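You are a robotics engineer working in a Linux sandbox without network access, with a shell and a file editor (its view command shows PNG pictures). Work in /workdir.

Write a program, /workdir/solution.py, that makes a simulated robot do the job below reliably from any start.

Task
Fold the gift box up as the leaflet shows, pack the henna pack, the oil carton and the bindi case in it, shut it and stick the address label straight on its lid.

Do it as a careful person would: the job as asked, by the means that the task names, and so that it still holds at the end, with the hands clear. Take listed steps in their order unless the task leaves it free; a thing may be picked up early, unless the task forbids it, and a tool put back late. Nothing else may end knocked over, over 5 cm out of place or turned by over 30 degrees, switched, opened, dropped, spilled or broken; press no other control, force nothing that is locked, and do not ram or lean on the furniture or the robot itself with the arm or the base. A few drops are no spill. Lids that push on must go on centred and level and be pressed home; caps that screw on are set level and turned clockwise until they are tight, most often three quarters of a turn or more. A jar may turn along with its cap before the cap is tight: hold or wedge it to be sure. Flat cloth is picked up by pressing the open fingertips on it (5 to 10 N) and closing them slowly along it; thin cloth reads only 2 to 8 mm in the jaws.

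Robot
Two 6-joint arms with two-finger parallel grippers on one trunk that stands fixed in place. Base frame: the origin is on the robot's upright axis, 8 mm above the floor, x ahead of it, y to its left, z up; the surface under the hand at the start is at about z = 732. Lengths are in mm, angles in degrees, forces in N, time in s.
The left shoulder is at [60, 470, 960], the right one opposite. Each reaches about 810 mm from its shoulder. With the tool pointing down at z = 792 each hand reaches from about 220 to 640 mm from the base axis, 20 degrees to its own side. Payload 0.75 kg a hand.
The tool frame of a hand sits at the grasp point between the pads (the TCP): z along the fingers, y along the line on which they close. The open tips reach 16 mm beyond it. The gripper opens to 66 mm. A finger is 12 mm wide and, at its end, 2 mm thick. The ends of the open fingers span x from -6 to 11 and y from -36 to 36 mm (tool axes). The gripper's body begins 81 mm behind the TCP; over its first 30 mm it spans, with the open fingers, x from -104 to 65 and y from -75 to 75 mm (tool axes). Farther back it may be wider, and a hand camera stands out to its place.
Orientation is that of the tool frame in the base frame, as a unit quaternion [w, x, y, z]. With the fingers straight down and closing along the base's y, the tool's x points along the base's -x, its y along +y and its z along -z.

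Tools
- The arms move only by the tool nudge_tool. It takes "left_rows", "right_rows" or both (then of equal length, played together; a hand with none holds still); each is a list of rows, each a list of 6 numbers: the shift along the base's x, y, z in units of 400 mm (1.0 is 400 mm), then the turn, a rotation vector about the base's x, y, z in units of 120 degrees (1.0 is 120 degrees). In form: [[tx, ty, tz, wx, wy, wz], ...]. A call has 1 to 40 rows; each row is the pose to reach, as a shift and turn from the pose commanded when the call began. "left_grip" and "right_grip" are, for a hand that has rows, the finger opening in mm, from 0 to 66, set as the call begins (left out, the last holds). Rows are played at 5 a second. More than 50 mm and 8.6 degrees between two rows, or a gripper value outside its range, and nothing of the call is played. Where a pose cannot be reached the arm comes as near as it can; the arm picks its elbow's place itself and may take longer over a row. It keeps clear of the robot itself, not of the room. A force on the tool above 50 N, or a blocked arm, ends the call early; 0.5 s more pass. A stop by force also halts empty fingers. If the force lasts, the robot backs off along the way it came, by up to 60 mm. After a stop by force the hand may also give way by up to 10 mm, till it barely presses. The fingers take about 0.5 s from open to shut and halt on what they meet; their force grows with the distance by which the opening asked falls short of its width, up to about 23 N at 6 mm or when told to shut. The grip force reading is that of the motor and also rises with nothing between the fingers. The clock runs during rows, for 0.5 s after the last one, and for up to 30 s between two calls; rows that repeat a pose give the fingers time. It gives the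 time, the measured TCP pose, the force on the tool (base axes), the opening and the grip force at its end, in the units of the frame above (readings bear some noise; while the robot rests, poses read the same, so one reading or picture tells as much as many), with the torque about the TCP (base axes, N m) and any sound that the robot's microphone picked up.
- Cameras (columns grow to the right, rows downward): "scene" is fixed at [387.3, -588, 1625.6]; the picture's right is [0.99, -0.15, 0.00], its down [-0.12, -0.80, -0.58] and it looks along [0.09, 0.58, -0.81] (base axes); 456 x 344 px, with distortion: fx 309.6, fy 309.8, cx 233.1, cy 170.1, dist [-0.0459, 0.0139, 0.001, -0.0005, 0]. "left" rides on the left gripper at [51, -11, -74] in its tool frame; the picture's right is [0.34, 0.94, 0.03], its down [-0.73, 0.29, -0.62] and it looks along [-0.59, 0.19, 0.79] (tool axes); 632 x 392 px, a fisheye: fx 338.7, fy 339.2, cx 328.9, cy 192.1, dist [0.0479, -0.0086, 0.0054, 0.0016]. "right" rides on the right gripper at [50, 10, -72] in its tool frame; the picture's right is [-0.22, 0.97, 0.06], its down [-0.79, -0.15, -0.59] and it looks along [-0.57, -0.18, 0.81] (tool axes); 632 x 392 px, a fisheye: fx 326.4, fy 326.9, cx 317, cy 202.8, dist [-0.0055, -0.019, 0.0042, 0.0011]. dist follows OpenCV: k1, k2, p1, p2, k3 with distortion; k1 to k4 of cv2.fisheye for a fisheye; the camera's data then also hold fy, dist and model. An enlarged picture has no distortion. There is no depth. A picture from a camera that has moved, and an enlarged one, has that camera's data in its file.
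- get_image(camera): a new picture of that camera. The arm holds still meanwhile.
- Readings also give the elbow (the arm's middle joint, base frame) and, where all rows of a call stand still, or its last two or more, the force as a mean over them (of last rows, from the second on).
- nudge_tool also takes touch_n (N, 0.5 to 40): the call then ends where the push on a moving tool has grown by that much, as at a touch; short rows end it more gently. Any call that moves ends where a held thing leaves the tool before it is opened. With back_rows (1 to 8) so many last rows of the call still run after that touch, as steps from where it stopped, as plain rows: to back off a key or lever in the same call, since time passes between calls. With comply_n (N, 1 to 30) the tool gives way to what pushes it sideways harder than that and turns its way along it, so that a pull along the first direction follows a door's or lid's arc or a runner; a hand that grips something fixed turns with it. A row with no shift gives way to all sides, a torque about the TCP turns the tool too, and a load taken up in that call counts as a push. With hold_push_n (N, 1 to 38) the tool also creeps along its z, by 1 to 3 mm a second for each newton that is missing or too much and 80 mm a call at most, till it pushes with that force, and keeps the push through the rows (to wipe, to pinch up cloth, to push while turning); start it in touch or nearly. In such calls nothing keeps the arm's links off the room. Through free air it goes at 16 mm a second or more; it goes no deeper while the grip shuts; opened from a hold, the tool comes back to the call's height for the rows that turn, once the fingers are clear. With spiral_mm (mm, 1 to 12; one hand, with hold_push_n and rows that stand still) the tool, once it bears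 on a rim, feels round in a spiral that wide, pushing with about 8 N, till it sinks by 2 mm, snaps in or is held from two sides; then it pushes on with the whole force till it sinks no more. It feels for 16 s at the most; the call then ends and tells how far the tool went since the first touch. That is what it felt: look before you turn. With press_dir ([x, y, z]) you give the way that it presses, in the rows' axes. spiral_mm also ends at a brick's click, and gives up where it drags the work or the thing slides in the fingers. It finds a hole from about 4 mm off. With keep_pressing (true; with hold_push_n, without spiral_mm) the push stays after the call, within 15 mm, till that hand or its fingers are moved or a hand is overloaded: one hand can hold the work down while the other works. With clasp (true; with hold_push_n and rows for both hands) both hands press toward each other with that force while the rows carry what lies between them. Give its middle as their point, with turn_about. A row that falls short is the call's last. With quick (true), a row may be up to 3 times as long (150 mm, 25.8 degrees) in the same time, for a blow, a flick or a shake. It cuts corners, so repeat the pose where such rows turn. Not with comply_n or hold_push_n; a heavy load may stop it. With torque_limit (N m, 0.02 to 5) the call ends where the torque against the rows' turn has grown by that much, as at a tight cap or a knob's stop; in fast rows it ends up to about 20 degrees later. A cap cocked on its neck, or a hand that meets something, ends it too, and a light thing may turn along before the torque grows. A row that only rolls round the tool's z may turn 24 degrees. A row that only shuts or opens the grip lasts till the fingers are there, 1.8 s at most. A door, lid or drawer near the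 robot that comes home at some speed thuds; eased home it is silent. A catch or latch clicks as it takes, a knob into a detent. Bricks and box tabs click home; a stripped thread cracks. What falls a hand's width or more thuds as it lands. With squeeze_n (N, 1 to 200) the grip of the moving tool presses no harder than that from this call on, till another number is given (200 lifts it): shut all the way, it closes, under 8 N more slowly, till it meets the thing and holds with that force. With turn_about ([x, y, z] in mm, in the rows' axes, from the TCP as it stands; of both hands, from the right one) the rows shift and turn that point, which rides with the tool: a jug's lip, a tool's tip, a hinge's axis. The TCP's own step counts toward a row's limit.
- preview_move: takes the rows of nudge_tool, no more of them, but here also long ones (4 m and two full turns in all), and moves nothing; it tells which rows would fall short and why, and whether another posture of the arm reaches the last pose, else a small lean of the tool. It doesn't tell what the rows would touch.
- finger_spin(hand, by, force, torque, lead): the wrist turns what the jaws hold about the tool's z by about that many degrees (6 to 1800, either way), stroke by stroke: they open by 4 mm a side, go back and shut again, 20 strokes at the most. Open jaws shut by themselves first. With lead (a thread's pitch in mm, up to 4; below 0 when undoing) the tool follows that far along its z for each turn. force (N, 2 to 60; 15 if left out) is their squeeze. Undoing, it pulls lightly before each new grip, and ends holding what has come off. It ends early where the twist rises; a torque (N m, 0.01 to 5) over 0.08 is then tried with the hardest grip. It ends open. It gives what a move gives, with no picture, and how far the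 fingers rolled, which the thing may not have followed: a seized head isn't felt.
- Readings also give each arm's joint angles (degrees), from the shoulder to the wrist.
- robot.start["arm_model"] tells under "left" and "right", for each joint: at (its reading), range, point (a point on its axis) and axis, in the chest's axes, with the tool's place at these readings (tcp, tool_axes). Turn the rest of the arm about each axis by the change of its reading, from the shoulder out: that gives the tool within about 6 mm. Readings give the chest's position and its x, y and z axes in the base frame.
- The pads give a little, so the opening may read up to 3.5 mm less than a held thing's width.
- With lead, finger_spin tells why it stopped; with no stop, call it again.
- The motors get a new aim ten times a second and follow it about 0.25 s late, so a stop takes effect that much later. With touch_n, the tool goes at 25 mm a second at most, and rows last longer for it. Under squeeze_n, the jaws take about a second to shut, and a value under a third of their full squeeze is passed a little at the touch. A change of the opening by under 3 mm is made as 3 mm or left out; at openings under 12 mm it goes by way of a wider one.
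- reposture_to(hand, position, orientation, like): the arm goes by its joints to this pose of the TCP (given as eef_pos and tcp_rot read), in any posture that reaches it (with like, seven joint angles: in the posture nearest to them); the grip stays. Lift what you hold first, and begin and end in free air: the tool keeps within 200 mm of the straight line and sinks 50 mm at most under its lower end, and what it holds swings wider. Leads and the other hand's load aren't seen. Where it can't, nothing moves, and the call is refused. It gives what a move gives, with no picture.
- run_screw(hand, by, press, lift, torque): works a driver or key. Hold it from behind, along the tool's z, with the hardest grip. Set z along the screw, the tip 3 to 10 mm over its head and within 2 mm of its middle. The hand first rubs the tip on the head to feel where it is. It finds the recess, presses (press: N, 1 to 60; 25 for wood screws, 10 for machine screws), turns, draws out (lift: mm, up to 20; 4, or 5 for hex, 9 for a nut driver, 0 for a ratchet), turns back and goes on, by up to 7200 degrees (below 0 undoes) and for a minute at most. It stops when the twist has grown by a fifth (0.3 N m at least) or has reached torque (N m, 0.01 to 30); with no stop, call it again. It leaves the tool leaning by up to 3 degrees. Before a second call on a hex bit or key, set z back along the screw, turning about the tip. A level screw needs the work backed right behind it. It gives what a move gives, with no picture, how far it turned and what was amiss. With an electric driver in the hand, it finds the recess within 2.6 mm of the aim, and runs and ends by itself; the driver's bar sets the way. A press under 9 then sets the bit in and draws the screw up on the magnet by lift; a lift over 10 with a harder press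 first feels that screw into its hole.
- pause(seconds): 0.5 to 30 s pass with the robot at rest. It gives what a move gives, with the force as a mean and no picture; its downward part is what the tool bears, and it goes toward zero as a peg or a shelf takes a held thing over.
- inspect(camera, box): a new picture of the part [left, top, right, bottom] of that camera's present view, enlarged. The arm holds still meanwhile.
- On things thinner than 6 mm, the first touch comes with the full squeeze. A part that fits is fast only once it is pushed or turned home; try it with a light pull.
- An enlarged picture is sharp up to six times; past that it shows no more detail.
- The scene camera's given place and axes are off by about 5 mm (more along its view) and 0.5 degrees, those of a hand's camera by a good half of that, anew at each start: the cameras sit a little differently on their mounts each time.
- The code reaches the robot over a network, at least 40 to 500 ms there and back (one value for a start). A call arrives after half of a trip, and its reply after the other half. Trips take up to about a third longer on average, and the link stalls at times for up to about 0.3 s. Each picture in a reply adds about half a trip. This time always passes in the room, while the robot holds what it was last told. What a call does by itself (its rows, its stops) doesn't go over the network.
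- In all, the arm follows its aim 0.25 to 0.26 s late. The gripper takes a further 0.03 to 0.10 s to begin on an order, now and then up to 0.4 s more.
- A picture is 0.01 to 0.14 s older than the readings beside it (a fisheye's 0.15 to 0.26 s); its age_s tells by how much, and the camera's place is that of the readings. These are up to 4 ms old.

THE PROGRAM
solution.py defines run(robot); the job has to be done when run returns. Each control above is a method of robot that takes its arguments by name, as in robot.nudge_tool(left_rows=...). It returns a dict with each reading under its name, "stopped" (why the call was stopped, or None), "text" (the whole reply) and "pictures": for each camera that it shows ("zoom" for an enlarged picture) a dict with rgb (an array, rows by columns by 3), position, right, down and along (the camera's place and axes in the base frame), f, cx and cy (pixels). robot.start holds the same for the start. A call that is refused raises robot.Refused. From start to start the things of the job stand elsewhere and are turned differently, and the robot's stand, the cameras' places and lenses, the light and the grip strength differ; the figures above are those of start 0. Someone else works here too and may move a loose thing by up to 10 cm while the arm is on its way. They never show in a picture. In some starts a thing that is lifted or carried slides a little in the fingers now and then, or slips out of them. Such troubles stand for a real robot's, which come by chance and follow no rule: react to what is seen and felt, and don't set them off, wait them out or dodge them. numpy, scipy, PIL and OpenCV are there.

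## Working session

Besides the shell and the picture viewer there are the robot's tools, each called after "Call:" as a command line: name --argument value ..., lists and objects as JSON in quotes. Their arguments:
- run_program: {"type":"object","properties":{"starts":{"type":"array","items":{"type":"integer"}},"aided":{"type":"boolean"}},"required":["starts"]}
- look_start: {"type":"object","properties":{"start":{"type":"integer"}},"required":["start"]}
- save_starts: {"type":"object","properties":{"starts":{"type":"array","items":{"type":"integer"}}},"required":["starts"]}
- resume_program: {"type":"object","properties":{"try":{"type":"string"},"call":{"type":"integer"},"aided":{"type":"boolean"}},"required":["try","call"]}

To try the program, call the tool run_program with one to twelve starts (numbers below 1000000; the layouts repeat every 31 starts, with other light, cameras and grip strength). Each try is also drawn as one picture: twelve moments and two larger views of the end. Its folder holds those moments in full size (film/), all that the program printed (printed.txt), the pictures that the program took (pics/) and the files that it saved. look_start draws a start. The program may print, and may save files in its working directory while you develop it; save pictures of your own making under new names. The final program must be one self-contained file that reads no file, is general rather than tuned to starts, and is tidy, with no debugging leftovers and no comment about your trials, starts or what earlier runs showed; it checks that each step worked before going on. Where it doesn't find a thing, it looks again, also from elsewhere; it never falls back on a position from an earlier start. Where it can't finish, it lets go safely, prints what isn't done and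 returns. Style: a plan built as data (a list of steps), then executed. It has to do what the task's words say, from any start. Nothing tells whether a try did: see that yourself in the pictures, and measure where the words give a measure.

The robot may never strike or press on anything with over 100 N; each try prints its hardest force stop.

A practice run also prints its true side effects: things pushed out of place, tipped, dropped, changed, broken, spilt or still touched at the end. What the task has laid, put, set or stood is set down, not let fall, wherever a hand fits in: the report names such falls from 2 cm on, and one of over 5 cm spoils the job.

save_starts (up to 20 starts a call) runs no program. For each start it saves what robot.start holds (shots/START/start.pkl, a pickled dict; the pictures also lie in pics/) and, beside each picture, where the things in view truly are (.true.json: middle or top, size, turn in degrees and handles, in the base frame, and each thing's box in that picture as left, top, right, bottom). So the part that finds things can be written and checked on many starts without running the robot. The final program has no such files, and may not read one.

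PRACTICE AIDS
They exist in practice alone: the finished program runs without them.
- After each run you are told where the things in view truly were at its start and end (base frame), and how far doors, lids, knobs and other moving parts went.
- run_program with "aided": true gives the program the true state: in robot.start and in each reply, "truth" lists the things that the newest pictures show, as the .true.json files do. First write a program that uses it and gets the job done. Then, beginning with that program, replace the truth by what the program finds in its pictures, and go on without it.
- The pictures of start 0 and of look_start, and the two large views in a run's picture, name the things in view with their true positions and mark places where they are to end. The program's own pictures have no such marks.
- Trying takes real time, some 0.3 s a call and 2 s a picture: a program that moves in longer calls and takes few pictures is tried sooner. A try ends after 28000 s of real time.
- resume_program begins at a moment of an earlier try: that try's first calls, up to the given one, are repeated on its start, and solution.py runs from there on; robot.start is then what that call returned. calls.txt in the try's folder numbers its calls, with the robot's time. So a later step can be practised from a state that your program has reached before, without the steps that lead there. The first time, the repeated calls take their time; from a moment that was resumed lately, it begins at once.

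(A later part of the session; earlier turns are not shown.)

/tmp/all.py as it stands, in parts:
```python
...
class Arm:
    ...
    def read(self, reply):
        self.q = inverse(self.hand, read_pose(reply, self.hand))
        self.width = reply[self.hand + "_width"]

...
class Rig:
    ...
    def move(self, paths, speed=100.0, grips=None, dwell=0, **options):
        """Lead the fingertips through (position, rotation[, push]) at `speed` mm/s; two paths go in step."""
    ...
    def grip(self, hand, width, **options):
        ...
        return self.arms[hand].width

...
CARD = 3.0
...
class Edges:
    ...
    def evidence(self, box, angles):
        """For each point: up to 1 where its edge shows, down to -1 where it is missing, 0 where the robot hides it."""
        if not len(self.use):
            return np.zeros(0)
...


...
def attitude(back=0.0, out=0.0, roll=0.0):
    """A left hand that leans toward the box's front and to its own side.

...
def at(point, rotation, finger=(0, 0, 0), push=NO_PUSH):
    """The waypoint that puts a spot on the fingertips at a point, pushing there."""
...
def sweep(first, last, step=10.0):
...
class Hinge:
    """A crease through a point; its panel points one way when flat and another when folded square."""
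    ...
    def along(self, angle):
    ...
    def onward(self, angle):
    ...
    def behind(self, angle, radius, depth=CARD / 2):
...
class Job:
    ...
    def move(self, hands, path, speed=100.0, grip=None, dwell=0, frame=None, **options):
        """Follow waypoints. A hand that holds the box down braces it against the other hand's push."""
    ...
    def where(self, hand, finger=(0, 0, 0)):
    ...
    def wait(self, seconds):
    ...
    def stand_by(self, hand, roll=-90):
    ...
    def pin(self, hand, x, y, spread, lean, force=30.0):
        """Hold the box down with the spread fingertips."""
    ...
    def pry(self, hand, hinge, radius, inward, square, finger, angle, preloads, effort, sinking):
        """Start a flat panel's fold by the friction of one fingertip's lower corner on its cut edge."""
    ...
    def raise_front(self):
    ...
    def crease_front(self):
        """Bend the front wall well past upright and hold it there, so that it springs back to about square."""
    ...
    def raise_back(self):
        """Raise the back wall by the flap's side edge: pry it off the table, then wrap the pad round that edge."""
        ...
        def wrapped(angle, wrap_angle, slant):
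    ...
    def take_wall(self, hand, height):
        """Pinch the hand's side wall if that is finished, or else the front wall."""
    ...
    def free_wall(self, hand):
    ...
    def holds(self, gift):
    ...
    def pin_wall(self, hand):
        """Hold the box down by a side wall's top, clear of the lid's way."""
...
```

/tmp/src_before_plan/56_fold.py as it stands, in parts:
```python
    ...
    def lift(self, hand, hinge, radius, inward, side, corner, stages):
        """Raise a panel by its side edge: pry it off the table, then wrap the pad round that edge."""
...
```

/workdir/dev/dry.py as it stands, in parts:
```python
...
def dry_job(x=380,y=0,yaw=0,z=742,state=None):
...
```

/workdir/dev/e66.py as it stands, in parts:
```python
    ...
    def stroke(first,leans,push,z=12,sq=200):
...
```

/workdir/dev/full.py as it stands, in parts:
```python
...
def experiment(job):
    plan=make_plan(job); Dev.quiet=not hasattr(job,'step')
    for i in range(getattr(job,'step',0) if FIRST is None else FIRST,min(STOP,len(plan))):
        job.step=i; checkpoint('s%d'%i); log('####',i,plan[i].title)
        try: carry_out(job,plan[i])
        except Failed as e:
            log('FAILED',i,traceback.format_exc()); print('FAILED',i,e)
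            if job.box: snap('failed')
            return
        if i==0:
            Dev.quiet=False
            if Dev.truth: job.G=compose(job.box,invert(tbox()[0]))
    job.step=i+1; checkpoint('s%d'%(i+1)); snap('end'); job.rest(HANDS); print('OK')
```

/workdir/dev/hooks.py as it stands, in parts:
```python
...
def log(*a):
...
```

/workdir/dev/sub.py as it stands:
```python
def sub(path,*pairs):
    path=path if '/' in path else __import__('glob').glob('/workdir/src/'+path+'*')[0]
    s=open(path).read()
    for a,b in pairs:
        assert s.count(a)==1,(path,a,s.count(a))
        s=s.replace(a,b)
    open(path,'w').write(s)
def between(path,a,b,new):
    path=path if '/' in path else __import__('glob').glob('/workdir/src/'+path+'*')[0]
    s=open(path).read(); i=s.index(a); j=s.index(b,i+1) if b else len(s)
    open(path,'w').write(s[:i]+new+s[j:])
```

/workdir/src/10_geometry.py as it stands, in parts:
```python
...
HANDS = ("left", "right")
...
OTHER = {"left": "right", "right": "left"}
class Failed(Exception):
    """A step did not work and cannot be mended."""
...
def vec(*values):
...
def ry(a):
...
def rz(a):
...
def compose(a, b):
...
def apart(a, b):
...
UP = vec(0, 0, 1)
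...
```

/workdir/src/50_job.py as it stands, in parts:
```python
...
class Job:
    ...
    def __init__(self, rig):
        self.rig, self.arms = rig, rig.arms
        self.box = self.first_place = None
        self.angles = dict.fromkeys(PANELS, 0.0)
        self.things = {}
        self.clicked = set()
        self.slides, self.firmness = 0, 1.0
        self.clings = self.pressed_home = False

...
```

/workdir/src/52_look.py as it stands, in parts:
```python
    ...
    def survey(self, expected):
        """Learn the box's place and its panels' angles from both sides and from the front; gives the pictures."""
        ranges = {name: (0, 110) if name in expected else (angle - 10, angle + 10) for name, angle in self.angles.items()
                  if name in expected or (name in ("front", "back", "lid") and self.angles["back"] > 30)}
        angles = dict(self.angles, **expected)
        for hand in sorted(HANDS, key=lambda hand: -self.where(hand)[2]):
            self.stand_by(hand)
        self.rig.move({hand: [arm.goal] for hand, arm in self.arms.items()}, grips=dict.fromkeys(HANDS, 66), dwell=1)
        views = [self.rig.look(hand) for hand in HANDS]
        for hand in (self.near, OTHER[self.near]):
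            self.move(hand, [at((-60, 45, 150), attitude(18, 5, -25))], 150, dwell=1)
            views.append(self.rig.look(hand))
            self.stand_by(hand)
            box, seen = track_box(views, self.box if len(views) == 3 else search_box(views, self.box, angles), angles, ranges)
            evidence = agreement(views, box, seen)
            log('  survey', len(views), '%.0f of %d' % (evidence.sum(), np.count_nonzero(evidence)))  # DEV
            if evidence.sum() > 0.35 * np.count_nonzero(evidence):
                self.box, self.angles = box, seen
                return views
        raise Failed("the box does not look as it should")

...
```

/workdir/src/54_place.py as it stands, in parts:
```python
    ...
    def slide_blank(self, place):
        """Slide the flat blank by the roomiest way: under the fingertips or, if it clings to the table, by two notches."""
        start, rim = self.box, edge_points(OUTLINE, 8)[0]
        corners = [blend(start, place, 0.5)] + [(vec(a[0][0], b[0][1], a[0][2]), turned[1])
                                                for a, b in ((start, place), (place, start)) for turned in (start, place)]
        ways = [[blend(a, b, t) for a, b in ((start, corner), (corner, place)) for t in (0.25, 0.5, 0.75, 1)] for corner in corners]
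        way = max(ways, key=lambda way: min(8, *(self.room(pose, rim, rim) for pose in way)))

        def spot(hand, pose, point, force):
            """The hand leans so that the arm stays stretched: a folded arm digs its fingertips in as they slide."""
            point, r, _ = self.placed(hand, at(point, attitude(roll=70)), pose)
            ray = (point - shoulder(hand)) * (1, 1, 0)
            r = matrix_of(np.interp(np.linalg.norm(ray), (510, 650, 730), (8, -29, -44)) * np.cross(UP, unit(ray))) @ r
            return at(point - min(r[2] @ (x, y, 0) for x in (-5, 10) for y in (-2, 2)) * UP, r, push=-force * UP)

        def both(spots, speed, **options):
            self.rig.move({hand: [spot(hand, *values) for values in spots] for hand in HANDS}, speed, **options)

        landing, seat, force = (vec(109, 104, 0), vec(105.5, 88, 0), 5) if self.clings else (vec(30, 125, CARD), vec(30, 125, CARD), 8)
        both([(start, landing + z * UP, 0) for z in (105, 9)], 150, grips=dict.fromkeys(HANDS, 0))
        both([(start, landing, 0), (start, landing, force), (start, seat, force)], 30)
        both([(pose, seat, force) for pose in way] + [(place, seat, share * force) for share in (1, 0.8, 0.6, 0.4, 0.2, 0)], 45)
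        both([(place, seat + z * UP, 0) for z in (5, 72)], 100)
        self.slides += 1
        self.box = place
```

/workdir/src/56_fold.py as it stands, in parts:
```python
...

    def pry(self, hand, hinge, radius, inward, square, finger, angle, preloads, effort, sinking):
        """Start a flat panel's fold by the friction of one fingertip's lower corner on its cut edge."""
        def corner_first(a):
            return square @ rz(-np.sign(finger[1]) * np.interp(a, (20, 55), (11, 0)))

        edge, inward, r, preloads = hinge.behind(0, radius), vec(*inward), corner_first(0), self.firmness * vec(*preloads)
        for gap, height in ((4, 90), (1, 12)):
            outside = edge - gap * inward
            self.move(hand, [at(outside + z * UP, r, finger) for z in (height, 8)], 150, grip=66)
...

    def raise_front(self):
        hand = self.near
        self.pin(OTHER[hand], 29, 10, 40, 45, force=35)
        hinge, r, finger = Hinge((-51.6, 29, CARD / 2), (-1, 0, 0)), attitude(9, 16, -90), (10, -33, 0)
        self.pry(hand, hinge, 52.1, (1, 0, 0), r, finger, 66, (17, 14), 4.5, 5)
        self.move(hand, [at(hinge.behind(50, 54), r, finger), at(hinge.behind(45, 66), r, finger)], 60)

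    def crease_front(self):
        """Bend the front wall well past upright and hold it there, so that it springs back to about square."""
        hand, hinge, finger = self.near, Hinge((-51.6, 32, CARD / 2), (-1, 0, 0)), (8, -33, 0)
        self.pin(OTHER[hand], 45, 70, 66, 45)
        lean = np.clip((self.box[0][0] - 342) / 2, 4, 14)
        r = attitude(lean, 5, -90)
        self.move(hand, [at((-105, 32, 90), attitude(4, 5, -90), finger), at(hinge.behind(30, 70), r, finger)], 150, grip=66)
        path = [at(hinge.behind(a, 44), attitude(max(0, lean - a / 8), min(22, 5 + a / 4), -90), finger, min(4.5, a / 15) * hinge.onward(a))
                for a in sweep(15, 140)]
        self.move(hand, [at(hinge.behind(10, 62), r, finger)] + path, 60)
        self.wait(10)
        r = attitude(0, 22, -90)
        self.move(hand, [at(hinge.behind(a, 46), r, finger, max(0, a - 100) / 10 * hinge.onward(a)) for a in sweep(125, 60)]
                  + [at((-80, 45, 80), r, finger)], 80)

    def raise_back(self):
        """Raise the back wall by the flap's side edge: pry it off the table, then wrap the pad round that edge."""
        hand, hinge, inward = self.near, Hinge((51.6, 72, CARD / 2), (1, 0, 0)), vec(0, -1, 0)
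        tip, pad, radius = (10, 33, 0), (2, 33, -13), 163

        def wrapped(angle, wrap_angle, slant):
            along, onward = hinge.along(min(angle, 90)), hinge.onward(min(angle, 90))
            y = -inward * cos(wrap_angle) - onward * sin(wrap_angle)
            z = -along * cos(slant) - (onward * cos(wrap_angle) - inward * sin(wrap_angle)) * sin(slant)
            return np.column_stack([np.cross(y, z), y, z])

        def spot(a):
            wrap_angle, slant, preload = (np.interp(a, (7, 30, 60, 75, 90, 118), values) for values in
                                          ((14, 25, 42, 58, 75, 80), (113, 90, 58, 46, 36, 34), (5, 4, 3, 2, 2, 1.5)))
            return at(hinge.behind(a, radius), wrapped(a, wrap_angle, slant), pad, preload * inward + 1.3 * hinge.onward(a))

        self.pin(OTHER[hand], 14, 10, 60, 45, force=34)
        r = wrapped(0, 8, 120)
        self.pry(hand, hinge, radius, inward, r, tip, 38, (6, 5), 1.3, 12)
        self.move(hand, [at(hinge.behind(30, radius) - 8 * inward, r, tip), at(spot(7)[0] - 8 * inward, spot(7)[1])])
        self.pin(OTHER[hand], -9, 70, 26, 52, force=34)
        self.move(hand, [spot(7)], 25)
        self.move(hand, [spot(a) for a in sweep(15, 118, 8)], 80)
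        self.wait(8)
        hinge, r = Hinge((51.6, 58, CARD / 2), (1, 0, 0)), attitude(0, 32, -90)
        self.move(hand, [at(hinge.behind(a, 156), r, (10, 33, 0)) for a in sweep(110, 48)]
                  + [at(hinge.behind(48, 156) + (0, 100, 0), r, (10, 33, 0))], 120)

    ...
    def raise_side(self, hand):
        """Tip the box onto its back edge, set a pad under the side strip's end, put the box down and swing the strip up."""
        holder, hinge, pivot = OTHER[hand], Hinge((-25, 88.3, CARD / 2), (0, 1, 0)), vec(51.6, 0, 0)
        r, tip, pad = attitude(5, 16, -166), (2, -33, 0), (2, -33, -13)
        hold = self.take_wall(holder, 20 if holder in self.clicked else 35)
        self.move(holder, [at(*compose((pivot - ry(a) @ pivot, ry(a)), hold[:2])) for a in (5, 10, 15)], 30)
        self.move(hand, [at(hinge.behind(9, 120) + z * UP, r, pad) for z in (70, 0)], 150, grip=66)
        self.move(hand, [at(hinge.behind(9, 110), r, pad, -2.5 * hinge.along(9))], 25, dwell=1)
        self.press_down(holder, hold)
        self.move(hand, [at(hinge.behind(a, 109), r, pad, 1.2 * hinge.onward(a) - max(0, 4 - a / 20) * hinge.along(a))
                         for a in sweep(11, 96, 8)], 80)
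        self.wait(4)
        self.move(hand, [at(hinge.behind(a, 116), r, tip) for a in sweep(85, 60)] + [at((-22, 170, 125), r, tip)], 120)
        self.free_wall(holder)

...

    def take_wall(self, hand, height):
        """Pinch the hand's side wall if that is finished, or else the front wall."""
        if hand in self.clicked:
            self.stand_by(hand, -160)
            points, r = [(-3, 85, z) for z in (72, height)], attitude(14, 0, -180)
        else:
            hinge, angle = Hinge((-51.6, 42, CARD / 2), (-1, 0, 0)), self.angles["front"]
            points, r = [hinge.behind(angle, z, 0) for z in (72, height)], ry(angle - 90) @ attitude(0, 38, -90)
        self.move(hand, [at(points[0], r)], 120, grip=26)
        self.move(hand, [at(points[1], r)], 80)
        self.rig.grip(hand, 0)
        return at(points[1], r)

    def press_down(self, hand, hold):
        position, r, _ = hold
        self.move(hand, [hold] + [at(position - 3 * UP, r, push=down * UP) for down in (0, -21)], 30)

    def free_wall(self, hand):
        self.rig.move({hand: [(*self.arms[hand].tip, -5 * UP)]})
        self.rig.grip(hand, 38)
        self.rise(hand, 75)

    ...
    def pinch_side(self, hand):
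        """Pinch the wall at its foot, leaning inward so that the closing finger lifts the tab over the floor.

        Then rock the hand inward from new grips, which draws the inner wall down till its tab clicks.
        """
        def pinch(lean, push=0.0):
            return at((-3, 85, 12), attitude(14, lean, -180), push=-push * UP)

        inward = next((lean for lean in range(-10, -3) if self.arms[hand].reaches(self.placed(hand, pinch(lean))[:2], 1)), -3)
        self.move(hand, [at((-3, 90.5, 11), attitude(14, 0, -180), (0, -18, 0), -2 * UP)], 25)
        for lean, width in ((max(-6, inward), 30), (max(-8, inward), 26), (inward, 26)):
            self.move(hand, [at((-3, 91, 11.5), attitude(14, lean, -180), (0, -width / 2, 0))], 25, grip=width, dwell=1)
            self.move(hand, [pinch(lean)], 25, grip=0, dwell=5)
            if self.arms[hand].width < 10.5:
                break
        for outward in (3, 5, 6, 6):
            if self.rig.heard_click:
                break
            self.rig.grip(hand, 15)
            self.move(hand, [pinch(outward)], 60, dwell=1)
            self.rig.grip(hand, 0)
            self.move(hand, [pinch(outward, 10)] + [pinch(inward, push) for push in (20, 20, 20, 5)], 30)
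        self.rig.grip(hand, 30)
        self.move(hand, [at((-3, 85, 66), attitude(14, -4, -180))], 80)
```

```bash
cd /workdir && cat src/37_track.py; grep -n "def apart" -A4 src/10_geometry.py; grep "  survey" runs/090_start39/log.txt | head -6
```

```text
def within(polygon, points):
    """Which points lie inside a flat polygon."""
    a = np.asarray(polygon, float)
    b, x, y = np.roll(a, -1, 0), points[:, :1], points[:, 1:2]
    crossings = ((a[:, 1] > y) != (b[:, 1] > y)) & (x < a[:, 0] + (y - a[:, 1]) * (b[:, 0] - a[:, 0]) / (b[:, 1] - a[:, 1] + 1e-9))
    return crossings.sum(1) % 2 == 1


class Edges:
    """Those points on the panels' rims at which a view should show pink card ending."""

    RIMS = [edge_points(outline, 5, 4) for *_, outline in PANELS.values()]
    PANEL = np.concatenate([np.full(len(points), i) for i, (points, _) in enumerate(RIMS)])
    POINTS, OUTWARD = (np.vstack(column) for column in zip(*RIMS))
    CUT = ~within(OUTLINE, POINTS + OUTWARD) | ((np.abs(np.abs(POINTS[:, 0]) - 53.3) < 1.1) & (np.abs(POINTS[:, 1]) > 88))
    CLEAR = 0.022

    def __init__(self, view, box, angles):
        self.view = view
        poses = [compose(box, pose) for pose in panel_poses(angles).values()]
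        eyes = np.array([apply(invert(pose), view.pose[0]) for pose in poses])
        sight = unit(eyes[self.PANEL] - self.POINTS)
        self.points, self.use = self.POINTS + CARD * UP * (sight[:, 2:] > 0), slice(None)
        points, outward, _ = self.placed(box, angles)
        hidden, backed = np.abs(sight[:, 2]) < 0.15, np.zeros(len(points), bool)
        for i, (pose, eye, (*_, outline)) in enumerate(zip(poses, eyes, PANELS.values())):
            for reach in (-1.5, 3.5):
                ray = apply(invert(pose), points + reach * outward) - eye
                share = (CARD * (eye[2] > 0) - eye[2]) / (ray[:, 2] + 1e-9)
                hit = within(outline, eye + share[:, None] * ray) & (share > 0) & (self.PANEL != i)
                hidden |= hit & ((1 - share) * np.linalg.norm(ray, axis=1) > 1)
                backed |= hit & (reach > 0)
        cut_face = self.CUT & (np.sum(sight * self.OUTWARD, 1) > 0.3)
        self.use = np.flatnonzero(~hidden & (cut_face | ~backed) & (apply(invert(view.pose), points)[:, 2] > 20))

    def placed(self, box, angles):
        positions, rotations = (np.array(column)[self.PANEL[self.use]] for column in zip(*panel_poses(angles).values()))
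        points, outward, tangents = (np.einsum("nij,nj->ni", box[1] @ rotations, v[self.use])
                                     for v in (self.points, self.OUTWARD, np.cross(UP, self.OUTWARD)))
        return points + apply(box, positions), outward, tangents

    def evidence(self, box, angles):
        """For each point: up to 1 where its edge shows, down to -1 where it is missing, 0 where the robot hides it."""
        if not len(self.use):
            return np.zeros(0)
        fading = self.view.fading(*self.view.rims(*self.placed(box, angles)), np.arange(-2.0, 3)).max(1)
        return np.nan_to_num(np.clip((fading / self.CLEAR - 1) / 0.6, -1, 1))


def agreement(views, box, angles):
    return np.concatenate([Edges(view, box, angles).evidence(box, angles) for view in views])


def search_box(views, box, angles):
    """Rough place of a box that has been pushed aside."""
    shifts = np.array(list(itertools.product(range(-120, 121, 6), range(-120, 121, 6), (0,))))
    images, found = [view.pinkness() for view in views], []
    for turn in range(-30, 31, 5):
        turned, scores = (box[0], rz(turn) @ box[1]), np.zeros(len(shifts))
        for view, image in zip(views, images):
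            points, outward, _ = Edges(view, turned, angles).placed(turned, angles)
            inner, outer = (sample(image, view.project((points + d * outward)[::2] + shifts[:, None])) for d in (-5, 5))
            scores += np.nan_to_num(np.clip(inner - outer, -0.1, 0.1)).sum(1)
        found.append((scores.max(), scores.argmax(), turn))
    _, best, turn = max(found)
    return box[0] + shifts[best], rz(turn) @ box[1]


def refine_box(views, box, angles, free, reaches=(12, 8, 5, 3, 3)):
    """Fit the box's place and the angles of the free panels to the nearest edges."""
    def state(x):
        return (box[0] + vec(*x[:2], 0), rz(x[2]) @ box[1]), dict(angles, **{name: angles.get(name, 0) + d for name, d in zip(free, x[3:])})

    x = np.zeros(3 + len(free))
    for reach in reaches:
        matches, offsets = [], np.arange(-reach - 1, reach + 1.01, 0.5)
        for view in views:
            edges = Edges(view, *state(x))
            if len(edges.use):
                pixels, across = view.rims(*edges.placed(*state(x)))
                shift, strength = strongest(np.sqrt(np.nan_to_num(view.fading(pixels, across, offsets))), offsets, reach)
                found = strength ** 2 > Edges.CLEAR
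                edges.use = edges.use[found]
                matches.append((edges, (pixels + across * shift[:, None])[found], across[found]))

        def misfit(x):
            rows = [np.sum((edges.view.project(edges.placed(*state(x))[0]) - target) * across, 1) for edges, target, across in matches]
            return np.concatenate(rows + [x / 8])

        x = least_squares(misfit, x, loss="cauchy", f_scale=max(0.8, reach / 5), max_nfev=6).x
    return state(x)


def track_box(views, box, angles, ranges):
    """The box's place and its panels' angles, of which those named may lie anywhere in their ranges."""
    for _ in range(2):
        box, angles = refine_box(views, box, angles, [], (12, 7, 4))
        for name, (low, high) in ranges.items():
            best = max(sweep(low, high, 5), key=lambda a: agreement(views, box, dict(angles, **{name: a})).sum() - abs(a - angles.get(name, 0)) / 40)
            angles = dict(angles, **{name: best})
    refined = refine_box(views, box, angles, list(ranges), (5, 3, 3))
    return refined if agreement(views, *refined).sum() > agreement(views, box, angles).sum() - 20 else (box, angles)
99:def apart(a, b):
100-    return np.linalg.norm(a[0] - b[0]) + 2 * abs(wrap(yaw_of(a) - yaw_of(b)))
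101-
102-
103-UP = vec(0, 0, 1)
  survey 3 177 of 532
  survey 4 247 of 718
  survey 3 184 of 531
  survey 4 261 of 710
  survey 3 209 of 533
  survey 3 232 of 552
```

```bash
cd /workdir && python3 - <<'EOF'
import re,glob
rows=[]
for d in sorted(glob.glob('runs/08[4-9]*')+glob.glob('runs/090*')):
    try: L=open(d+'/log.txt').read().split('\n')
    except: continue
    step=0; last=None
    for l in L:
        if l.startswith('####'): step=int(l.split()[1])
        m=re.match(r'  survey (\d) (-?\d+) of (\d+)',l)
        if m: last=(int(m[1]),int(m[2])/int(m[3]))
        m=re.match(r'  seen.*err \[(.*?)\] (\S+)',l)
        if m and last: rows.append((last[1],last[0],d[5:],step,m[1],m[2])); last=None
rows.sort(); print(len(rows))
for r in rows[:22]: print('%.2f'%r[0],*r[1:])
EOF
```

```text
779
-0.76 4 090_start45 15 -21.3 -28.8 -35.4
0.34 4 090_start39 3  0. -0. -0.0
0.36 4 087_start39 3  0.  -1.3 0.0
0.37 4 090_start39 3 -0.5 -0.8 0.0
0.38 3 087_start39 3 -0.2  1.4 0.1
0.38 3 090_start39 4 -0.3  1.  0.2
0.39 3 090_start39 3 -0.   0.9 0.0
0.40 3 087_start39 4 0.2 0.3 0.2
0.41 3 087_start39 4 -0.2  1.3 0.1
0.42 3 087_start39 4 -0.2  0.7 0.2
0.42 3 090_start39 4 -0.4  0.7 0.2
0.42 3 087_start39 4 -0.5  0.3 0.1
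0.42 3 090_start39 4 -0.6  0.3 0.1
0.47 3 090_start39 6 0.1 1.  0.2
0.48 3 090_start39 5 -0.3  0.5 0.1
0.48 3 090_start39 6 -0.2  1.4 0.0
0.49 3 090_start39 6 0.1 0.8 0.2
0.50 3 090_start39 6 -0.2  0.6 0.1
0.59 4 085_start34 3 0.2 0.3 -0.1
0.67 3 085_start34 3 -0.2 -0.  -0.0
0.68 3 085_start34 3 0.3 0.4 -0.0
0.70 3 085_start34 4 -0.5 -0.9 0.1
```

```bash
cd /workdir && cat > /tmp/p.py <<'EOF'
exec(open('/workdir/dev/sub.py').read())
sub('52',('''{name: (0, 110) if name in expected else (angle - 10, angle + 10) for name, angle in self.angles.items()
                  if name in expected or''','''{name: (0, 92 if name == "lid" else 110) if name in expected else (angle - 10, angle + 10)
                  for name, angle in self.angles.items()
                  if name in expected or'''),
 ('if evidence.sum() > 0.35 * np.count_nonzero(evidence):','if evidence.sum() > (0.35 if len(views) == 3 else 0.05) * np.count_nonzero(evidence):'))
between('56','    def pry(','    def crease_front(','''    def raise_front(self):
        """Start the front wall's fold by the friction of one fingertip's lower corner on its cut edge."""
        def corner_first(a):
            return attitude(9, 16, -90) @ rz(np.interp(a, (20, 55), (11, 0)))

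        hand, hinge, r, finger = self.near, Hinge((-51.6, 29, CARD / 2), (-1, 0, 0)), corner_first(0), (10, -33, 0)
        radius, angle, inward, preloads = 52.1, 66, vec(1, 0, 0), self.firmness * vec(17, 14)
        edge = hinge.behind(0, radius)
        self.pin(OTHER[hand], 29, 10, 40, 45, force=35)
        for gap, height in ((4, 90), (1, 12)):
            outside = edge - gap * inward
            self.move(hand, [at(outside + z * UP, r, finger) for z in (height, 8)], 150, grip=66)
            self.move(hand, [at(outside, r, finger), at(outside, r, finger, -6 * UP)], 25)
            if self.where(hand, finger)[2] > edge[2] - 5:
                break
        else:
            raise Failed("the fingertip found no table beside the card")
        edge[2] = self.where(hand, finger)[2]
        for _ in range(4):
            self.move(hand, [at(edge, r, finger, share * preloads[0] * inward - down * UP)
                             for share, down in ((0, 6), (0.5, 7), (1, 6), (1, 5), (1, 4), (1, 3))], 15)
            given = (self.where(hand, finger) - edge) @ inward
            log('  set', self.where(hand, finger) - edge)  # DEV
            if given < 0.5:
                break
            if given > 14:
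                raise Failed("the fingertip slid over the card")
            edge = edge + (given + 0.5) * inward
        hinge.point += edge - hinge.behind(0, radius)
        path = [at(edge, r, finger, preloads[0] * inward - down * UP) for down in (2, 1)]
        for share in np.linspace(0, 1, 26):
            a = angle * (0.3 * share + 0.7 * share ** 2)
            push = 4.5 * np.tanh(a / 15) * hinge.onward(a) - np.interp(a, (28, angle), preloads) * hinge.along(a)
            path.append(at(hinge.behind(a, radius), corner_first(a), finger, push))
        self.move(hand, path, 80, dwell=6)
        log('  miss', self.where(hand, finger) - hinge.behind(angle, radius))  # DEV
        slipped = (self.where(hand, finger) - hinge.behind(angle, radius)) @ inward > 5
        self.firmness = min(1.45, self.firmness + 0.25 * slipped)
        self.move(hand, [at(hinge.behind(a, distance), corner_first(angle), finger) for a, distance in ((50, 54), (45, 66))], 60)

''')
sub('56',('''        """Raise the back wall by the flap's side edge: pry it off the table, then wrap the pad round that edge."""
        hand, hinge, inward = self.near, Hinge((51.6, 72, CARD / 2), (1, 0, 0)), vec(0, -1, 0)
        tip, pad, radius = (10, 33, 0), (2, 33, -13), 163
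''','''        """Start the back wall's crease by tipping the floor up against it; then wrap a pad round the flap's side edge and lift."""
        hand, hinge, inward = self.near, Hinge((51.6, 72, CARD / 2), (1, 0, 0)), vec(0, -1, 0)
        pad, radius = (2, 33, -13), 163
'''),('''        self.pin(OTHER[hand], 14, 10, 60, 45, force=34)
        r = wrapped(0, 8, 120)
        self.pry(hand, hinge, radius, inward, r, tip, 38, (6, 5), 1.3, 12)
        self.move(hand, [at(hinge.behind(30, radius) - 8 * inward, r, tip), at(spot(7)[0] - 8 * inward, spot(7)[1])])
        self.pin(OTHER[hand], -9, 70, 26, 52, force=34)
''','''        self.pin(OTHER[hand], 72, 65, 0, 28, force=19)
        hold = self.take_wall(hand, 35)
        self.tip_up(hand, hold, sweep(5, 32, 5), 70)
        self.wait(1.5)
        self.tip_up(hand, hold, sweep(27, 0, 5), 70)
        self.pin(OTHER[hand], -9, 70, 26, 52, force=34)
        self.free_wall(hand)
        self.move(hand, [at(spot(7)[0] - 8 * inward + z * UP, spot(7)[1]) for z in (70, 25)], 150, grip=66)
        self.move(hand, [at(spot(7)[0] - 8 * inward, spot(7)[1])], 60)
'''),
('''        holder, hinge, pivot = OTHER[hand], Hinge((-25, 88.3, CARD / 2), (0, 1, 0)), vec(51.6, 0, 0)
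''','''        holder, hinge = OTHER[hand], Hinge((-25, 88.3, CARD / 2), (0, 1, 0))
'''),
('''        self.move(holder, [at(*compose((pivot - ry(a) @ pivot, ry(a)), hold[:2])) for a in (5, 10, 15)], 30)
''','''        self.tip_up(holder, hold, (5, 10, 15), 30)
'''),
('''    def press_down(self, hand, hold):''','''    def tip_up(self, hand, hold, angles, speed):
        """Turn the floor about its back edge by the wall that the hand holds."""
        pivot = vec(51.6, 0, 0)
        self.move(hand, [at(*compose((pivot - ry(a) @ pivot, ry(a)), hold[:2])) for a in angles], speed)

    def press_down(self, hand, hold):'''),
('''        for outward in (3, 5, 6, 6):
''','''        for outward in (3, -2, 4, -1, 6, -3, 5, 6):
'''),
('''        self.rig.grip(hand, 30)
        self.move(hand, [at((-3, 85, 66)''','''        if self.clicked and not self.rig.heard_click:
            self.pin_wall(OTHER[hand])
        self.rig.grip(hand, 30)
        self.move(hand, [at((-3, 85, 66)'''))
between('54','        landing, seat, force =',None,'''        def stroke(first, poses):
            both([(first, landing, 0), (first, landing, force), (first, seat, force)], 30)
            both([(pose, seat, force) for pose in poses] + [(poses[-1], seat, share * force) for share in (1, 0.8, 0.6, 0.4, 0.2, 0)], 45)
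            both([(poses[-1], seat + z * UP, 0) for z in (1, 2, 3, 7)], 100)

        landing, seat, force = (vec(109, 104, 0), vec(105.5, 88, 0), 5) if self.clings else (vec(30, 125, CARD), vec(30, 125, CARD), 8)
        both([(start, landing + z * UP, 0) for z in (105, 9)], 150, grips=dict.fromkeys(HANDS, 0))
        try:
            while way:
                count = max(1, sum(apart(self.box, pose) < self.stroke_length for pose in way))
                stroke(self.box, way[:count])
                self.box, way = way[count - 1], way[count:]
        except Failed:
            self.stroke_length = min(26, 0.7 * self.stroke_length)
            raise
        both([(place, seat + 72 * UP, 0)], 100)
        self.slides += 1
''')
sub('50',('self.slides, self.firmness = 0, 1.0','self.slides, self.stroke_length, self.firmness = 0, np.inf, 1.0'))
sub('54',('''by two notches."""''','''by two notches.

        Once the fingertips have dug in, the way is gone in short strokes.
        """'''))
EOF
python3 /tmp/p.py && tail -45 src/54_place.py | head -22; cat D; grep -n "def blend" -A5 src/10_geometry.py
```

```text
        """Draw the box to a place by a finished side wall."""
        hand = nearer_hand(blend(self.box, place, 0.5)) if "left" in self.clicked else "right"
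        waypoint = self.take_wall(hand, 31)
        self.move(hand, [waypoint], 50, dwell=1, frame=place)
        self.box = place
        self.free_wall(hand)

    def slide_blank(self, place):
        """Slide the flat blank by the roomiest way: under the fingertips or, if it clings to the table, by two notches.

        Once the fingertips have dug in, the way is gone in short strokes.
        """
        start, rim = self.box, edge_points(OUTLINE, 8)[0]
        corners = [blend(start, place, 0.5)] + [(vec(a[0][0], b[0][1], a[0][2]), turned[1])
                                                for a, b in ((start, place), (place, start)) for turned in (start, place)]
        ways = [[blend(a, b, t) for a, b in ((start, corner), (corner, place)) for t in (0.25, 0.5, 0.75, 1)] for corner in corners]
        way = max(ways, key=lambda way: min(8, *(self.room(pose, rim, rim) for pose in way)))

        def spot(hand, pose, point, force):
            """The hand leans so that the arm stays stretched: a folded arm digs its fingertips in as they slide."""
            point, r, _ = self.placed(hand, at(point, attitude(roll=70)), pose)
            ray = (point - shoulder(hand)) * (1, 1, 0)
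#!/bin/bash
cd /workdir; python3 dev/dryfull.py "${1:-list(range(20))}" 2>&1 | grep -v "shut_lid . card.*rail\|fold_ears.*wing\|raise_side.*lid\|drag_box.*cam\|watch\|hands 7 rail\|raise_side R card -13 cam" | sed 's/[0-9]* incomplete//g' | awk 'NF' | cut -c1-120 | head -${2:-40}
91:def blend(a, b, share):
92-    return a[0] + share * (b[0] - a[0]), matrix_of(share * turn_of(b[1] @ a[1].T)) @ a[1]
93-
94-
95-def yaw_of(pose):
96-    return atan2(pose[1][1, 0], pose[1][0, 0])
```

```bash
cd /workdir && ./D "[1,3,8,13]" 20; sed -i 's/^FIRST,STOP=.*/FIRST,STOP=None,{3:7,6:7,15:16}/; s/min(STOP,len(plan))/STOP.get(getattr(job,"step",0),len(plan))/' dev/full.py && python3 build.py full 090_start65 s3 090_start39 s6 090_start45 s15 090_start46 s24
```

```text
== 8 ['[369.  20.] 4', '[369.  20.] 4', '[369.  20.] 4', '[369.  20.] 4']
  raise_front L hands 8 rail/mount 21
== 13 ['[ 387. -100.] -8', '[ 363. -100.] 0', '[363.  -5.] 0', '[363.  -5.] 0']
  raise_front L hands 8 mount/rail 21
  pin/raise_back L joint -2 j1 8
  pin/raise_back L joint -3 j1 1
  rise/pin/raise_back L joint -3 j1 0
  raise_back L joint 1 j4 8
resume 090_start65 call 67
resume 090_start39 call 174
resume 090_start45 call 328
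resume 090_start46 call 577
```

```bash
cd /workdir && sed -i 's/self.pin(OTHER\[hand\], 72, 65, 0, 28, force=19)/self.pin(OTHER[hand], 70, 55, 0, 45, force=28)/' src/56_fold.py && ./D "[13,2,15,0]" 20; python3 build.py full 090_start65 s3 090_start39 s6 090_start45 s15 090_start46 s24
```

```text
== 13 ['[ 387. -100.] -8', '[ 363. -100.] 0', '[363.  -5.] 0', '[363.  -5.] 0']
  raise_front L hands 8 mount/rail 21
  raise_back L joint 1 j4 8
== 2 ['[369. -50.] -8', '[375. -60.] 0', '[375.   0.] 0', '[375.   0.] 0']
  raise_front L hands 8 mount/rail 21
  raise_back L jump -31 7; joint -3 j4 7
== 15 ['[369. -80.] 0', '[369. -80.] 0', '[375.   0.] 0', '[375.   0.] 0']
  raise_front L hands 8 mount/rail 21
  peel_label R plate -8 rail 3
  peel_label R plate -6 rail 0
  peel_label R plate 0 rail 0
== 0 ['[375.  40.] 0', '[375.  40.] 0', '[375.  40.] 0', '[375.  40.] 0']
  raise_front L hands 8 rail/mount 21
resume 090_start65 call 67
resume 090_start39 call 174
resume 090_start45 call 328
resume 090_start46 call 577
```

```bash
cd /workdir && cut -c1-220 dev/dryfull.py | head -60; grep -n "JOINT_LOW\b.*=" src/10_geometry.py
```

```text
import sys; ARGS=sys.argv[1:]; sys.argv=['x']
exec(open('/workdir/dev/dry.py').read())
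refine_box=lambda v,b,a,f:(b,a); agreement=lambda *a:np.ones(3)
import traceback,os
def track_box(v,b,a,r): return b,a
def agreement(*a): return np.ones(9)
def search_block(v,name,*a): return TB[name]
def match_block(v,name,*a): return TB[name]
def fit_block(v,g,*a): return g,np.ones(len(v))
Job.holds=lambda s,g:(setattr(s.arms['left'],'width',g.size[1]-1) or True)
Job.watch_box=lambda s:(s.move("right", [at((-15, 270, 150), attitude(10, 28, -90))], 150, grip=66, dwell=1) or (lambda:True))
Job.packed=lambda s,n:bool(list(itertools.islice(s.look_round('left',s.box[0],270),2)))
_ls=Job.label_sits; Job.label_sits=lambda s:_ls(s) or True
Rig.would_reach=lambda *a:True
if os.environ.get("HOOK"): Job.hooked=lambda *a:True
def one(n):
    global TB
    import io,contextlib; buf=io.StringIO()
    with contextlib.redirect_stdout(buf):
        T=start_truth(n); b=T['gift box']; job=dry_job(*b['centre'][:2],b['yaw']+90,b['centre'][2]-1.5); job.first_place=job.box
        if glob.glob('/workdir/runs/055_start%d'%n): T=pickle.load(open('/workdir/runs/055_start%d/views.pkl'%n,'rb'))[-1]['truth']
        TB={g:true_block(g,T) for g in GOODS+(BOARD,LABEL) if g in T}
        if len(TB)<5: return '%d incomplete'%n
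        if abs(wrap(yaw_of(TB[LABEL].pose)))>90: TB[LABEL].pose=TB[LABEL].pose[0],TB[LABEL].pose[1]@rz(180)
        P=[]
        for i,s in enumerate(make_plan(job)):
            if i==0: continue
            try: s.action(); s.check()
            except Exception: print(i,traceback.format_exc()[-600:]); break
            if 'room' in s.title: P.append('%s %.0f'%(job.box[0][:2].round(),yaw_of(job.box)))
    return '== %d %s\n'%(n,P)+'\n'.join(dict.fromkeys(buf.getvalue().split('\n')))
from multiprocessing import Pool
print(''.join(Pool(2).map(one,eval(ARGS[0]))))
110:JOINT_LOW = vec(-173, -100, 22, -173, 8, -173)
```

```bash
cd /workdir && grep -n "jump" dev/dry.py | cut -c1-260; cat > /tmp/t.py <<'EOF'
import sys; sys.argv=['x']
exec(open('/workdir/dev/dry.py').read())
for x,y,yaw in ((369,-50,-8),(387,-100,-8),(369,-80,0),(369,80,4),(369,50,4),(375,0,-12),(375,5,-12),(369,-35,-12),(369,100,0),(390,60,-4),(360,-60,5)):
    job=dry_job(x,y,yaw,740); job.angles['front']=82; print('==',x,y,yaw)
    job.stand_by('left'); job.stand_by('right')
    job.raise_back()
EOF
python3 /tmp/t.py | cut -c1-120
```

```text
36:            a=self.arms[h]; t,a.push=a.todo[i]; q=a.joints_for(t); note('jump',(-np.abs(q-a.q).max(),i)); a.q=a.aim=q
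45:    bad={k:v for k,v in res.items() if v[0]<dict(joint=2,plate=3,table=12,hands=8,wide=-2400,card=2,jump=-25)[k]}
== 369 -50 -8
  raise_back L jump -31 7; joint -3 j4 6
== 387 -100 -8
  pin/raise_back L joint 2 j1 1
  take_wall/raise_back L joint 2 j1 0
  take_wall/raise_back L joint 2 j1 0
  tip_up/raise_back L joint 2 j1 0
  tip_up/raise_back L joint 2 j1 0
  rise/pin/raise_back L joint 2 j1 2
  raise_back L jump -25 8; joint -1 j4 8
== 369 -80 0
== 369 80 4
  raise_back L joint 0 j4 8
== 369 50 4
  raise_back L joint 0 j4 7
== 375 0 -12
  take_wall/raise_back L jump -26 6; joint -1 j4 6
  take_wall/raise_back L joint -2 j4 0
  grip/take_wall/raise_back R joint -1 j4 0
  tip_up/raise_back L jump -32 0
  tip_up/raise_back L jump -30 6; joint -1 j4 6
  free_wall/raise_back R joint -1 j4 0
  grip/free_wall/raise_back R joint -1 j4 0
  rise/free_wall/raise_back L jump -26 2; joint -1 j4 1
  raise_back L jump -26 3; joint -4 j4 3
== 375 5 -12
  raise_back L joint -1 j1 18
  raise_back L joint -4 j1 2
  raise_back L joint -6 j1 1
  raise_back L joint -2 j1 0
== 369 -35 -12
  take_wall/raise_back L jump -30 6; joint -0 j4 5
  take_wall/raise_back L joint 0 j4 0
  tip_up/raise_back L jump -32 0
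  tip_up/raise_back L jump -30 6
  rise/free_wall/raise_back L joint 0 j4 2
  raise_back L jump -51 5; joint -6 j4 4
== 369 100 0
== 390 60 -4
== 360 -60 5
```

```bash
cd /workdir && cat > /tmp/p.py <<'EOF'
exec(open('/workdir/dev/sub.py').read())
sub('56',('def take_wall(self, hand, height):','def take_wall(self, hand, height, lean=38):'),('ry(angle - 90) @ attitude(0, 38, -90)','ry(angle - 90) @ attitude(0, lean, -90)'),
('hold = self.take_wall(hand, 35)','hold = self.take_wall(hand, 35, 20)'),('70, 55, 0, 45, force=28','70, 58, 0, 48, force=28'))
EOF
python3 /tmp/p.py; python3 /tmp/t.py | cut -c1-120; python3 build.py full 090_start65 s3 090_start39 s6 090_start45 s15 090_start46 s24
```

```text
== 369 -50 -8
== 387 -100 -8
== 369 -80 0
== 369 80 4
== 369 50 4
== 375 0 -12
== 375 5 -12
  raise_back L joint -1 j1 18
  raise_back L joint -4 j1 2
  raise_back L joint -6 j1 1
  raise_back L joint -2 j1 0
== 369 -35 -12
== 369 100 0
== 390 60 -4
== 360 -60 5
resume 090_start65 call 67
resume 090_start39 call 174
resume 090_start45 call 328
resume 090_start46 call 577
```

Call:
resume_program --try "090_start39" --call 174 --aided true

```text
start 39: the program ran to its end; ended at 407 s after 32 calls; force stops 0; side effects: none; picture: runs/092_start39/film.png
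truly, at the start (base frame, mm): gift box middle [335.0, 2.0, 751.0], turned -88.0 degrees; henna pack middle [397.0, 277.0, 766.0], turned -52.0 degrees; gift box inside top [339.0, 2.0, 752.0], turned -88.0 degrees; oil carton middle [489.0, 335.0, 768.0], turned 27.0 degrees; bindi case middle [554.0, 380.0, 765.0], turned 37.0 degrees; address label middle [341.0, -351.0, 825.0], turned -93.0 degrees; gift box right outer wall middle [339.0, -113.0, 751.0], turned to -0.0 degrees (shut 90.0, open 0.0); gift box right back ear middle [415.0, -103.0, 751.0], turned to 0.0 degrees (shut 90.0, open 0.0); gift box back wall middle [413.0, 4.0, 751.0], turned to -0.0 degrees (shut 90.0, open 0.0); gift box right wall top middle [340.0, -143.0, 751.0], turned to -0.0 degrees (shut 90.0, open 0.0); gift box right front ear middle [262.0, -108.0, 751.0], turned to -0.0 degrees (shut 90.0, open 0.0); gift box front wall middle [257.0, -1.0, 751.0], turned to 0.0 degrees (shut 90.0, open 0.0); gift box right inner wall middle [341.0, -172.0, 751.0], turned to -0.0 degrees (shut 90.0, open 0.0); gift box right lid wing middle [493.0, -90.0, 751.0], turned to 0.0 degrees (shut 90.0, open 0.0); gift box lid middle [489.0, 7.0, 751.0], turned to -0.0 degrees (shut 90.0, open 0.0); gift box left outer wall middle [331.0, 117.0, 751.0], turned to -0.0 degrees (shut 90.0, open 0.0)
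truly, at the end (base frame, mm): gift box middle [359.0, 23.0, 751.0], turned -86.0 degrees; henna pack middle [397.0, 277.0, 766.0], turned -52.0 degrees; gift box inside top [363.0, 23.0, 752.0], turned -86.0 degrees; oil carton middle [489.0, 335.0, 768.0], turned 27.0 degrees; bindi case middle [554.0, 380.0, 765.0], turned 37.0 degrees; address label middle [341.0, -351.0, 825.0], turned -93.0 degrees; label feeder middle [385.0, -353.0, 787.0], turned -93.0 degrees; gift board middle [484.0, 343.0, 753.0], turned 132.0 degrees; gift box left inner wall middle [347.0, 197.0, 751.0], turned to -0.0 degrees (shut 90.0, open 0.0); gift box left lid wing middle [453.0, 126.0, 842.0], turned to 0.0 degrees (shut 90.0, open 0.0); gift box left wall top middle [349.0, 168.0, 751.0], turned to 0.1 degrees (shut 90.0, open 0.0); gift box right inner wall middle [371.0, -150.0, 752.0], turned to -0.0 degrees (shut 90.0, open 0.0); gift box left front ear middle [296.0, 126.0, 776.0], turned to -1.0 degrees (shut 90.0, open 0.0); gift box left back ear middle [416.0, 134.0, 773.0], turned to 0.1 degrees (shut 90.0, open 0.0); gift box left outer wall middle [351.0, 138.0, 751.0], turned to 0.3 degrees (shut 90.0, open 0.0); gift box right wall top middle [369.0, -121.0, 752.0], turned to 0.1 degrees (shut 90.0, open 0.0)
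truly, parts that move: gift box right outer wall turns from 90 (shut) to 0 (open) degrees: -0 at the start, -0 to 2.7 on the way, 0.8 at the end; gift box right back ear turns from 90 (shut) to 0 (open) degrees: 0 at the start, 0 to 0.5 on the way, 0.5 at the end; gift box back wall turns from 90 (shut) to 0 (open) degrees: -0 at the start, -0 to 110.5 on the way, 61 at the end; gift box right wall top turns from 90 (shut) to 0 (open) degrees: -0 at the start, -0 to 0.1 on the way, 0.1 at the end; gift box right front ear turns from 90 (shut) to 0 (open) degrees: -0 at the start, -5.1 to -0 on the way, -0.9 at the end; gift box front wall turns from 90 (shut) to 0 (open) degrees: 0 at the start, 0 to 137.1 on the way, 80.1 at the end; gift box right inner wall turns from 90 (shut) to 0 (open) degrees: -0 at the start, -0 to -0 on the way, -0 at the end; gift box right lid wing turns from 90 (shut) to 0 (open) degrees: 0 at the start, -22 to 0.1 on the way, -9.8 at the end
OK
```

```bash
cd /workdir && ./V 092 6 6 200 | head -34
```

```text
#### 6 raise the back wall
#175 R [70 -51 19] e[-1.2 -0.2 0.1] F[-4 -2 3] w0 | box[359,23,751] y5 t0 F=81 Lfe=-1 Rfe=-1 
#176 R [70 -51 10] e[-0.6 -0.2 -0.7] F[3 1 28] w0 |  
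#177 L [-62 42 73] e[-0.2 -0.2 -2 ] F[-2 4 2] w26 R [70 -51 10] e[-0.6 -0.2 -0.6] F[3 1 28] w0 |  
#178 L [-57 42 36] e[-0.7 0.9 -3.2] F[-0 -1 1] w26 R [70 -51 10] e[-0.6 -0.2 -0.6] F[2 1 27] w0 |  
#179 L [-57 42 36] e[0.2 0.5 -3.1] F[1 -1 2] w2 | F=80 
#180 L [-21 42 88] e[-3.5 0.3 -5 ] F[-5 4 -2] w2 R [70 -51 10] e[-0.6 -0.2 -0.5] F[3 1 28] w0 | box[366,24,777] t30 F=83 B=30 Lo=2 Ro=3 
#182 L [-57 42 36] e[0.8 0.7 0.1] F[1 -2 -0] w2 R [70 -51 10] e[-0.7 -0.3 -0.7] F[3 2 28] w0 | box[359,23,752] t2 F=80 B=2 Lo=1 Ro=1 
#183 R [70 -51 40] e[-0.9 -0.3 -2.3] F[4 3 -4] w0 | t1 B=7 
#184 R [-9 -64 20] e[-0.2 -1.6 0.4] F[-3 -1 2] w26 |  
#185 R [-9 -64 11] e[-1.6 -1.1 -0.7] F[2 1 33] w26 | box[358,24,752] F=81 
#186 L [-56 43 36] e[0.1 0.8 -2.1] F[-1 1 14] w2 | box[358,24,751] t0 
#187 L [-56 43 36] e[-2.9 6.8 -10.9] F[-1 1 2] w38 | F=80 
#188 L [-56 43 75] e[0.6 -1.6 -0.7] F[0 -0 -2] w38 R [-9 -64 11] e[-1.9 -0.7 -0.9] F[1 1 32] w26 |  
#189 L [221 45 43] e[-0.2 0.8 -1.9] F[0 -1 2] w66 R [-9 -64 11] e[-1.9 -0.8 -1 ] F[2 -0 33] w26 |  
#190 L [221 45 18] e[-1.1 1.7 -3.3] F[-4 2 2] w66 R [-9 -64 11] e[-1.9 -0.8 -1 ] F[1 1 34] w26 | B=6 lid=-1 
#191 L [221 37 18] e[1.7 -3.3 4.7] F[-5 8 1] w66 R [-9 -64 11] e[-6.5 3 -1.2] F[-3 -1 27] w26 | box[360,23,751] y4 B=8 
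#192 L [-55 57 136] e[5.2 0.2 1.5] F[6 -5 -0] w66 R [-9 -64 11] e[-2.5 0.7 -0.9] F[-2 1 31] w25 | y3 B=110 Rw=-22 
#194 L [124 150 122] e[-0.1 0.5 -0.8] F[5 -3 -1] w66 R [-9 -64 11] e[-2.1 -0.2 -0.9] F[-0 0 37] w26 | box[359,23,751] y4 B=61 Rw=-10 
  seen [365.  18.] 3.0 err [0.1 0.5] -0.0 B 62/61 Rw 0/-10
== checkpoint s7 call 203 t 395 cpu 2 box[359, 23, 751] y4 t0 F=80? B=61? lid=1? Lfe=-1 Rw=-10
  snap 1 end box[359, 23, 751] y4 t0 F=80? B=61? lid=1? Lfe=-1 Rw=-10
#205 L [-16 363 248] e[-0.2 -0.3 0.6] F[4 -1 0] w66 | lid=1 
#206 R [-56 -396 248] e[-0.1 0.6 1.2] F[4 1 0] w66 |  
END box[359, 23, 751] y4 t0 F=80? B=61? lid=1? Lfe=-1 Rw=-10?
```

```bash
cd /workdir && cat > /tmp/p.py <<'EOF'
exec(open('/workdir/dev/sub.py').read())
sub('56',('sweep(5, 32, 5)','sweep(5, 35, 5)'),('sweep(27, 0, 5)','sweep(30, 0, 5)'),
('self.rig.move({hand: [(*self.arms[hand].tip, -5 * UP)]})','self.rig.move({hand: [(*self.arms[hand].tip, max(-5, self.arms[hand].push[2]) * UP)]})'))
EOF
python3 /tmp/p.py; python3 build.py full 090_start65 s3 090_start45 s15 090_start46 s24
```

```text
resume 090_start65 call 67
resume 090_start45 call 328
resume 090_start46 call 577
```

Call:
resume_program --try "090_start65" --call 67 --aided true

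```text
start 65: the program ran to its end; ended at 509 s after 175 calls; force stops 1, the hardest at 50 N; side effects: none; picture: runs/093_start65/film.png
truly, at the start (base frame, mm): gift box middle [294.0, -52.0, 746.0], turned -97.0 degrees; henna pack middle [625.0, 145.0, 761.0], turned -146.0 degrees; gift box inside top [298.0, -52.0, 748.0], turned -97.0 degrees; oil carton middle [584.0, 219.0, 764.0], turned 1.0 degrees; bindi case middle [530.0, 274.0, 760.0], turned -108.0 degrees; address label middle [296.0, -378.0, 820.0], turned -118.0 degrees; gift box right back ear middle [358.0, -167.0, 746.0], turned to 0.0 degrees (shut 90.0, open 0.0); gift box right outer wall middle [281.0, -166.0, 746.0], turned to -0.0 degrees (shut 90.0, open 0.0); gift box right wall top middle [277.0, -196.0, 746.0], turned to -0.0 degrees (shut 90.0, open 0.0); gift box back wall middle [372.0, -61.0, 746.0], turned to -0.0 degrees (shut 90.0, open 0.0); gift box left inner wall middle [314.0, 121.0, 746.0], turned to -0.0 degrees (shut 90.0, open 0.0); gift box left wall top middle [311.0, 92.0, 746.0], turned to -0.0 degrees (shut 90.0, open 0.0); gift box right inner wall middle [274.0, -225.0, 746.0], turned to -0.0 degrees (shut 90.0, open 0.0); gift box right lid wing middle [437.0, -166.0, 746.0], turned to 0.0 degrees (shut 90.0, open 0.0); gift box left outer wall middle [308.0, 62.0, 746.0], turned to -0.0 degrees (shut 90.0, open 0.0); gift box right front ear middle [206.0, -150.0, 746.0], turned to -0.0 degrees (shut 90.0, open 0.0)
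truly, at the end (base frame, mm): gift box middle [375.0, -35.0, 746.0], turned -101.0 degrees; henna pack middle [625.0, 145.0, 761.0], turned -146.0 degrees; gift box inside top [379.0, -36.0, 748.0], turned -101.0 degrees; oil carton middle [584.0, 219.0, 764.0], turned 1.0 degrees; bindi case middle [530.0, 274.0, 760.0], turned -108.0 degrees; address label middle [296.0, -378.0, 820.0], turned -118.0 degrees; label feeder middle [335.0, -399.0, 782.0], turned -118.0 degrees; gift box right lid wing middle [455.0, -149.0, 837.0], turned to 0.1 degrees (shut 90.0, open 0.0); gift box right inner wall middle [340.0, -205.0, 747.0], turned to -0.0 degrees (shut 90.0, open 0.0); gift box right wall top middle [346.0, -177.0, 747.0], turned to 0.3 degrees (shut 90.0, open 0.0); gift box right back ear middle [416.0, -153.0, 768.0], turned to 0.7 degrees (shut 90.0, open 0.0); gift box right front ear middle [299.0, -129.0, 771.0], turned to -0.3 degrees (shut 90.0, open 0.0); gift box right outer wall middle [352.0, -148.0, 746.0], turned to 0.4 degrees (shut 90.0, open 0.0); gift box left inner wall middle [409.0, 135.0, 748.0], turned to -0.0 degrees (shut 90.0, open 0.0); gift box tuck flap middle [507.0, -62.0, 901.0], turned to 0.1 degrees (shut 90.0, open 0.0); gift box left front ear middle [342.0, 81.0, 771.0], turned to -0.3 degrees (shut 90.0, open 0.0)
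truly, parts that move: gift box right back ear turns from 90 (shut) to 0 (open) degrees: 0 at the start, 0 to 0.7 on the way, 0.7 at the end; gift box right outer wall turns from 90 (shut) to 0 (open) degrees: -0 at the start, -0 to 2 on the way, 0.4 at the end; gift box right wall top turns from 90 (shut) to 0 (open) degrees: -0 at the start, -0 to 0.4 on the way, 0.3 at the end; gift box back wall turns from 90 (shut) to 0 (open) degrees: -0 at the start, -0 to 110.2 on the way, 60.8 at the end; gift box left inner wall turns from 90 (shut) to 0 (open) degrees: -0 at the start, -0 to -0 on the way, -0 at the end; gift box left wall top turns from 90 (shut) to 0 (open) degrees: -0 at the start, -0 to 0.3 on the way, 0.2 at the end; gift box right inner wall turns from 90 (shut) to 0 (open) degrees: -0 at the start, -0 to -0 on the way, -0 at the end; gift box right lid wing turns from 90 (shut) to 0 (open) degrees: 0 at the start, 0 to 0.3 on the way, 0.1 at the end
Trouble at 'make room to fold': a hand ran into something.
OK
```

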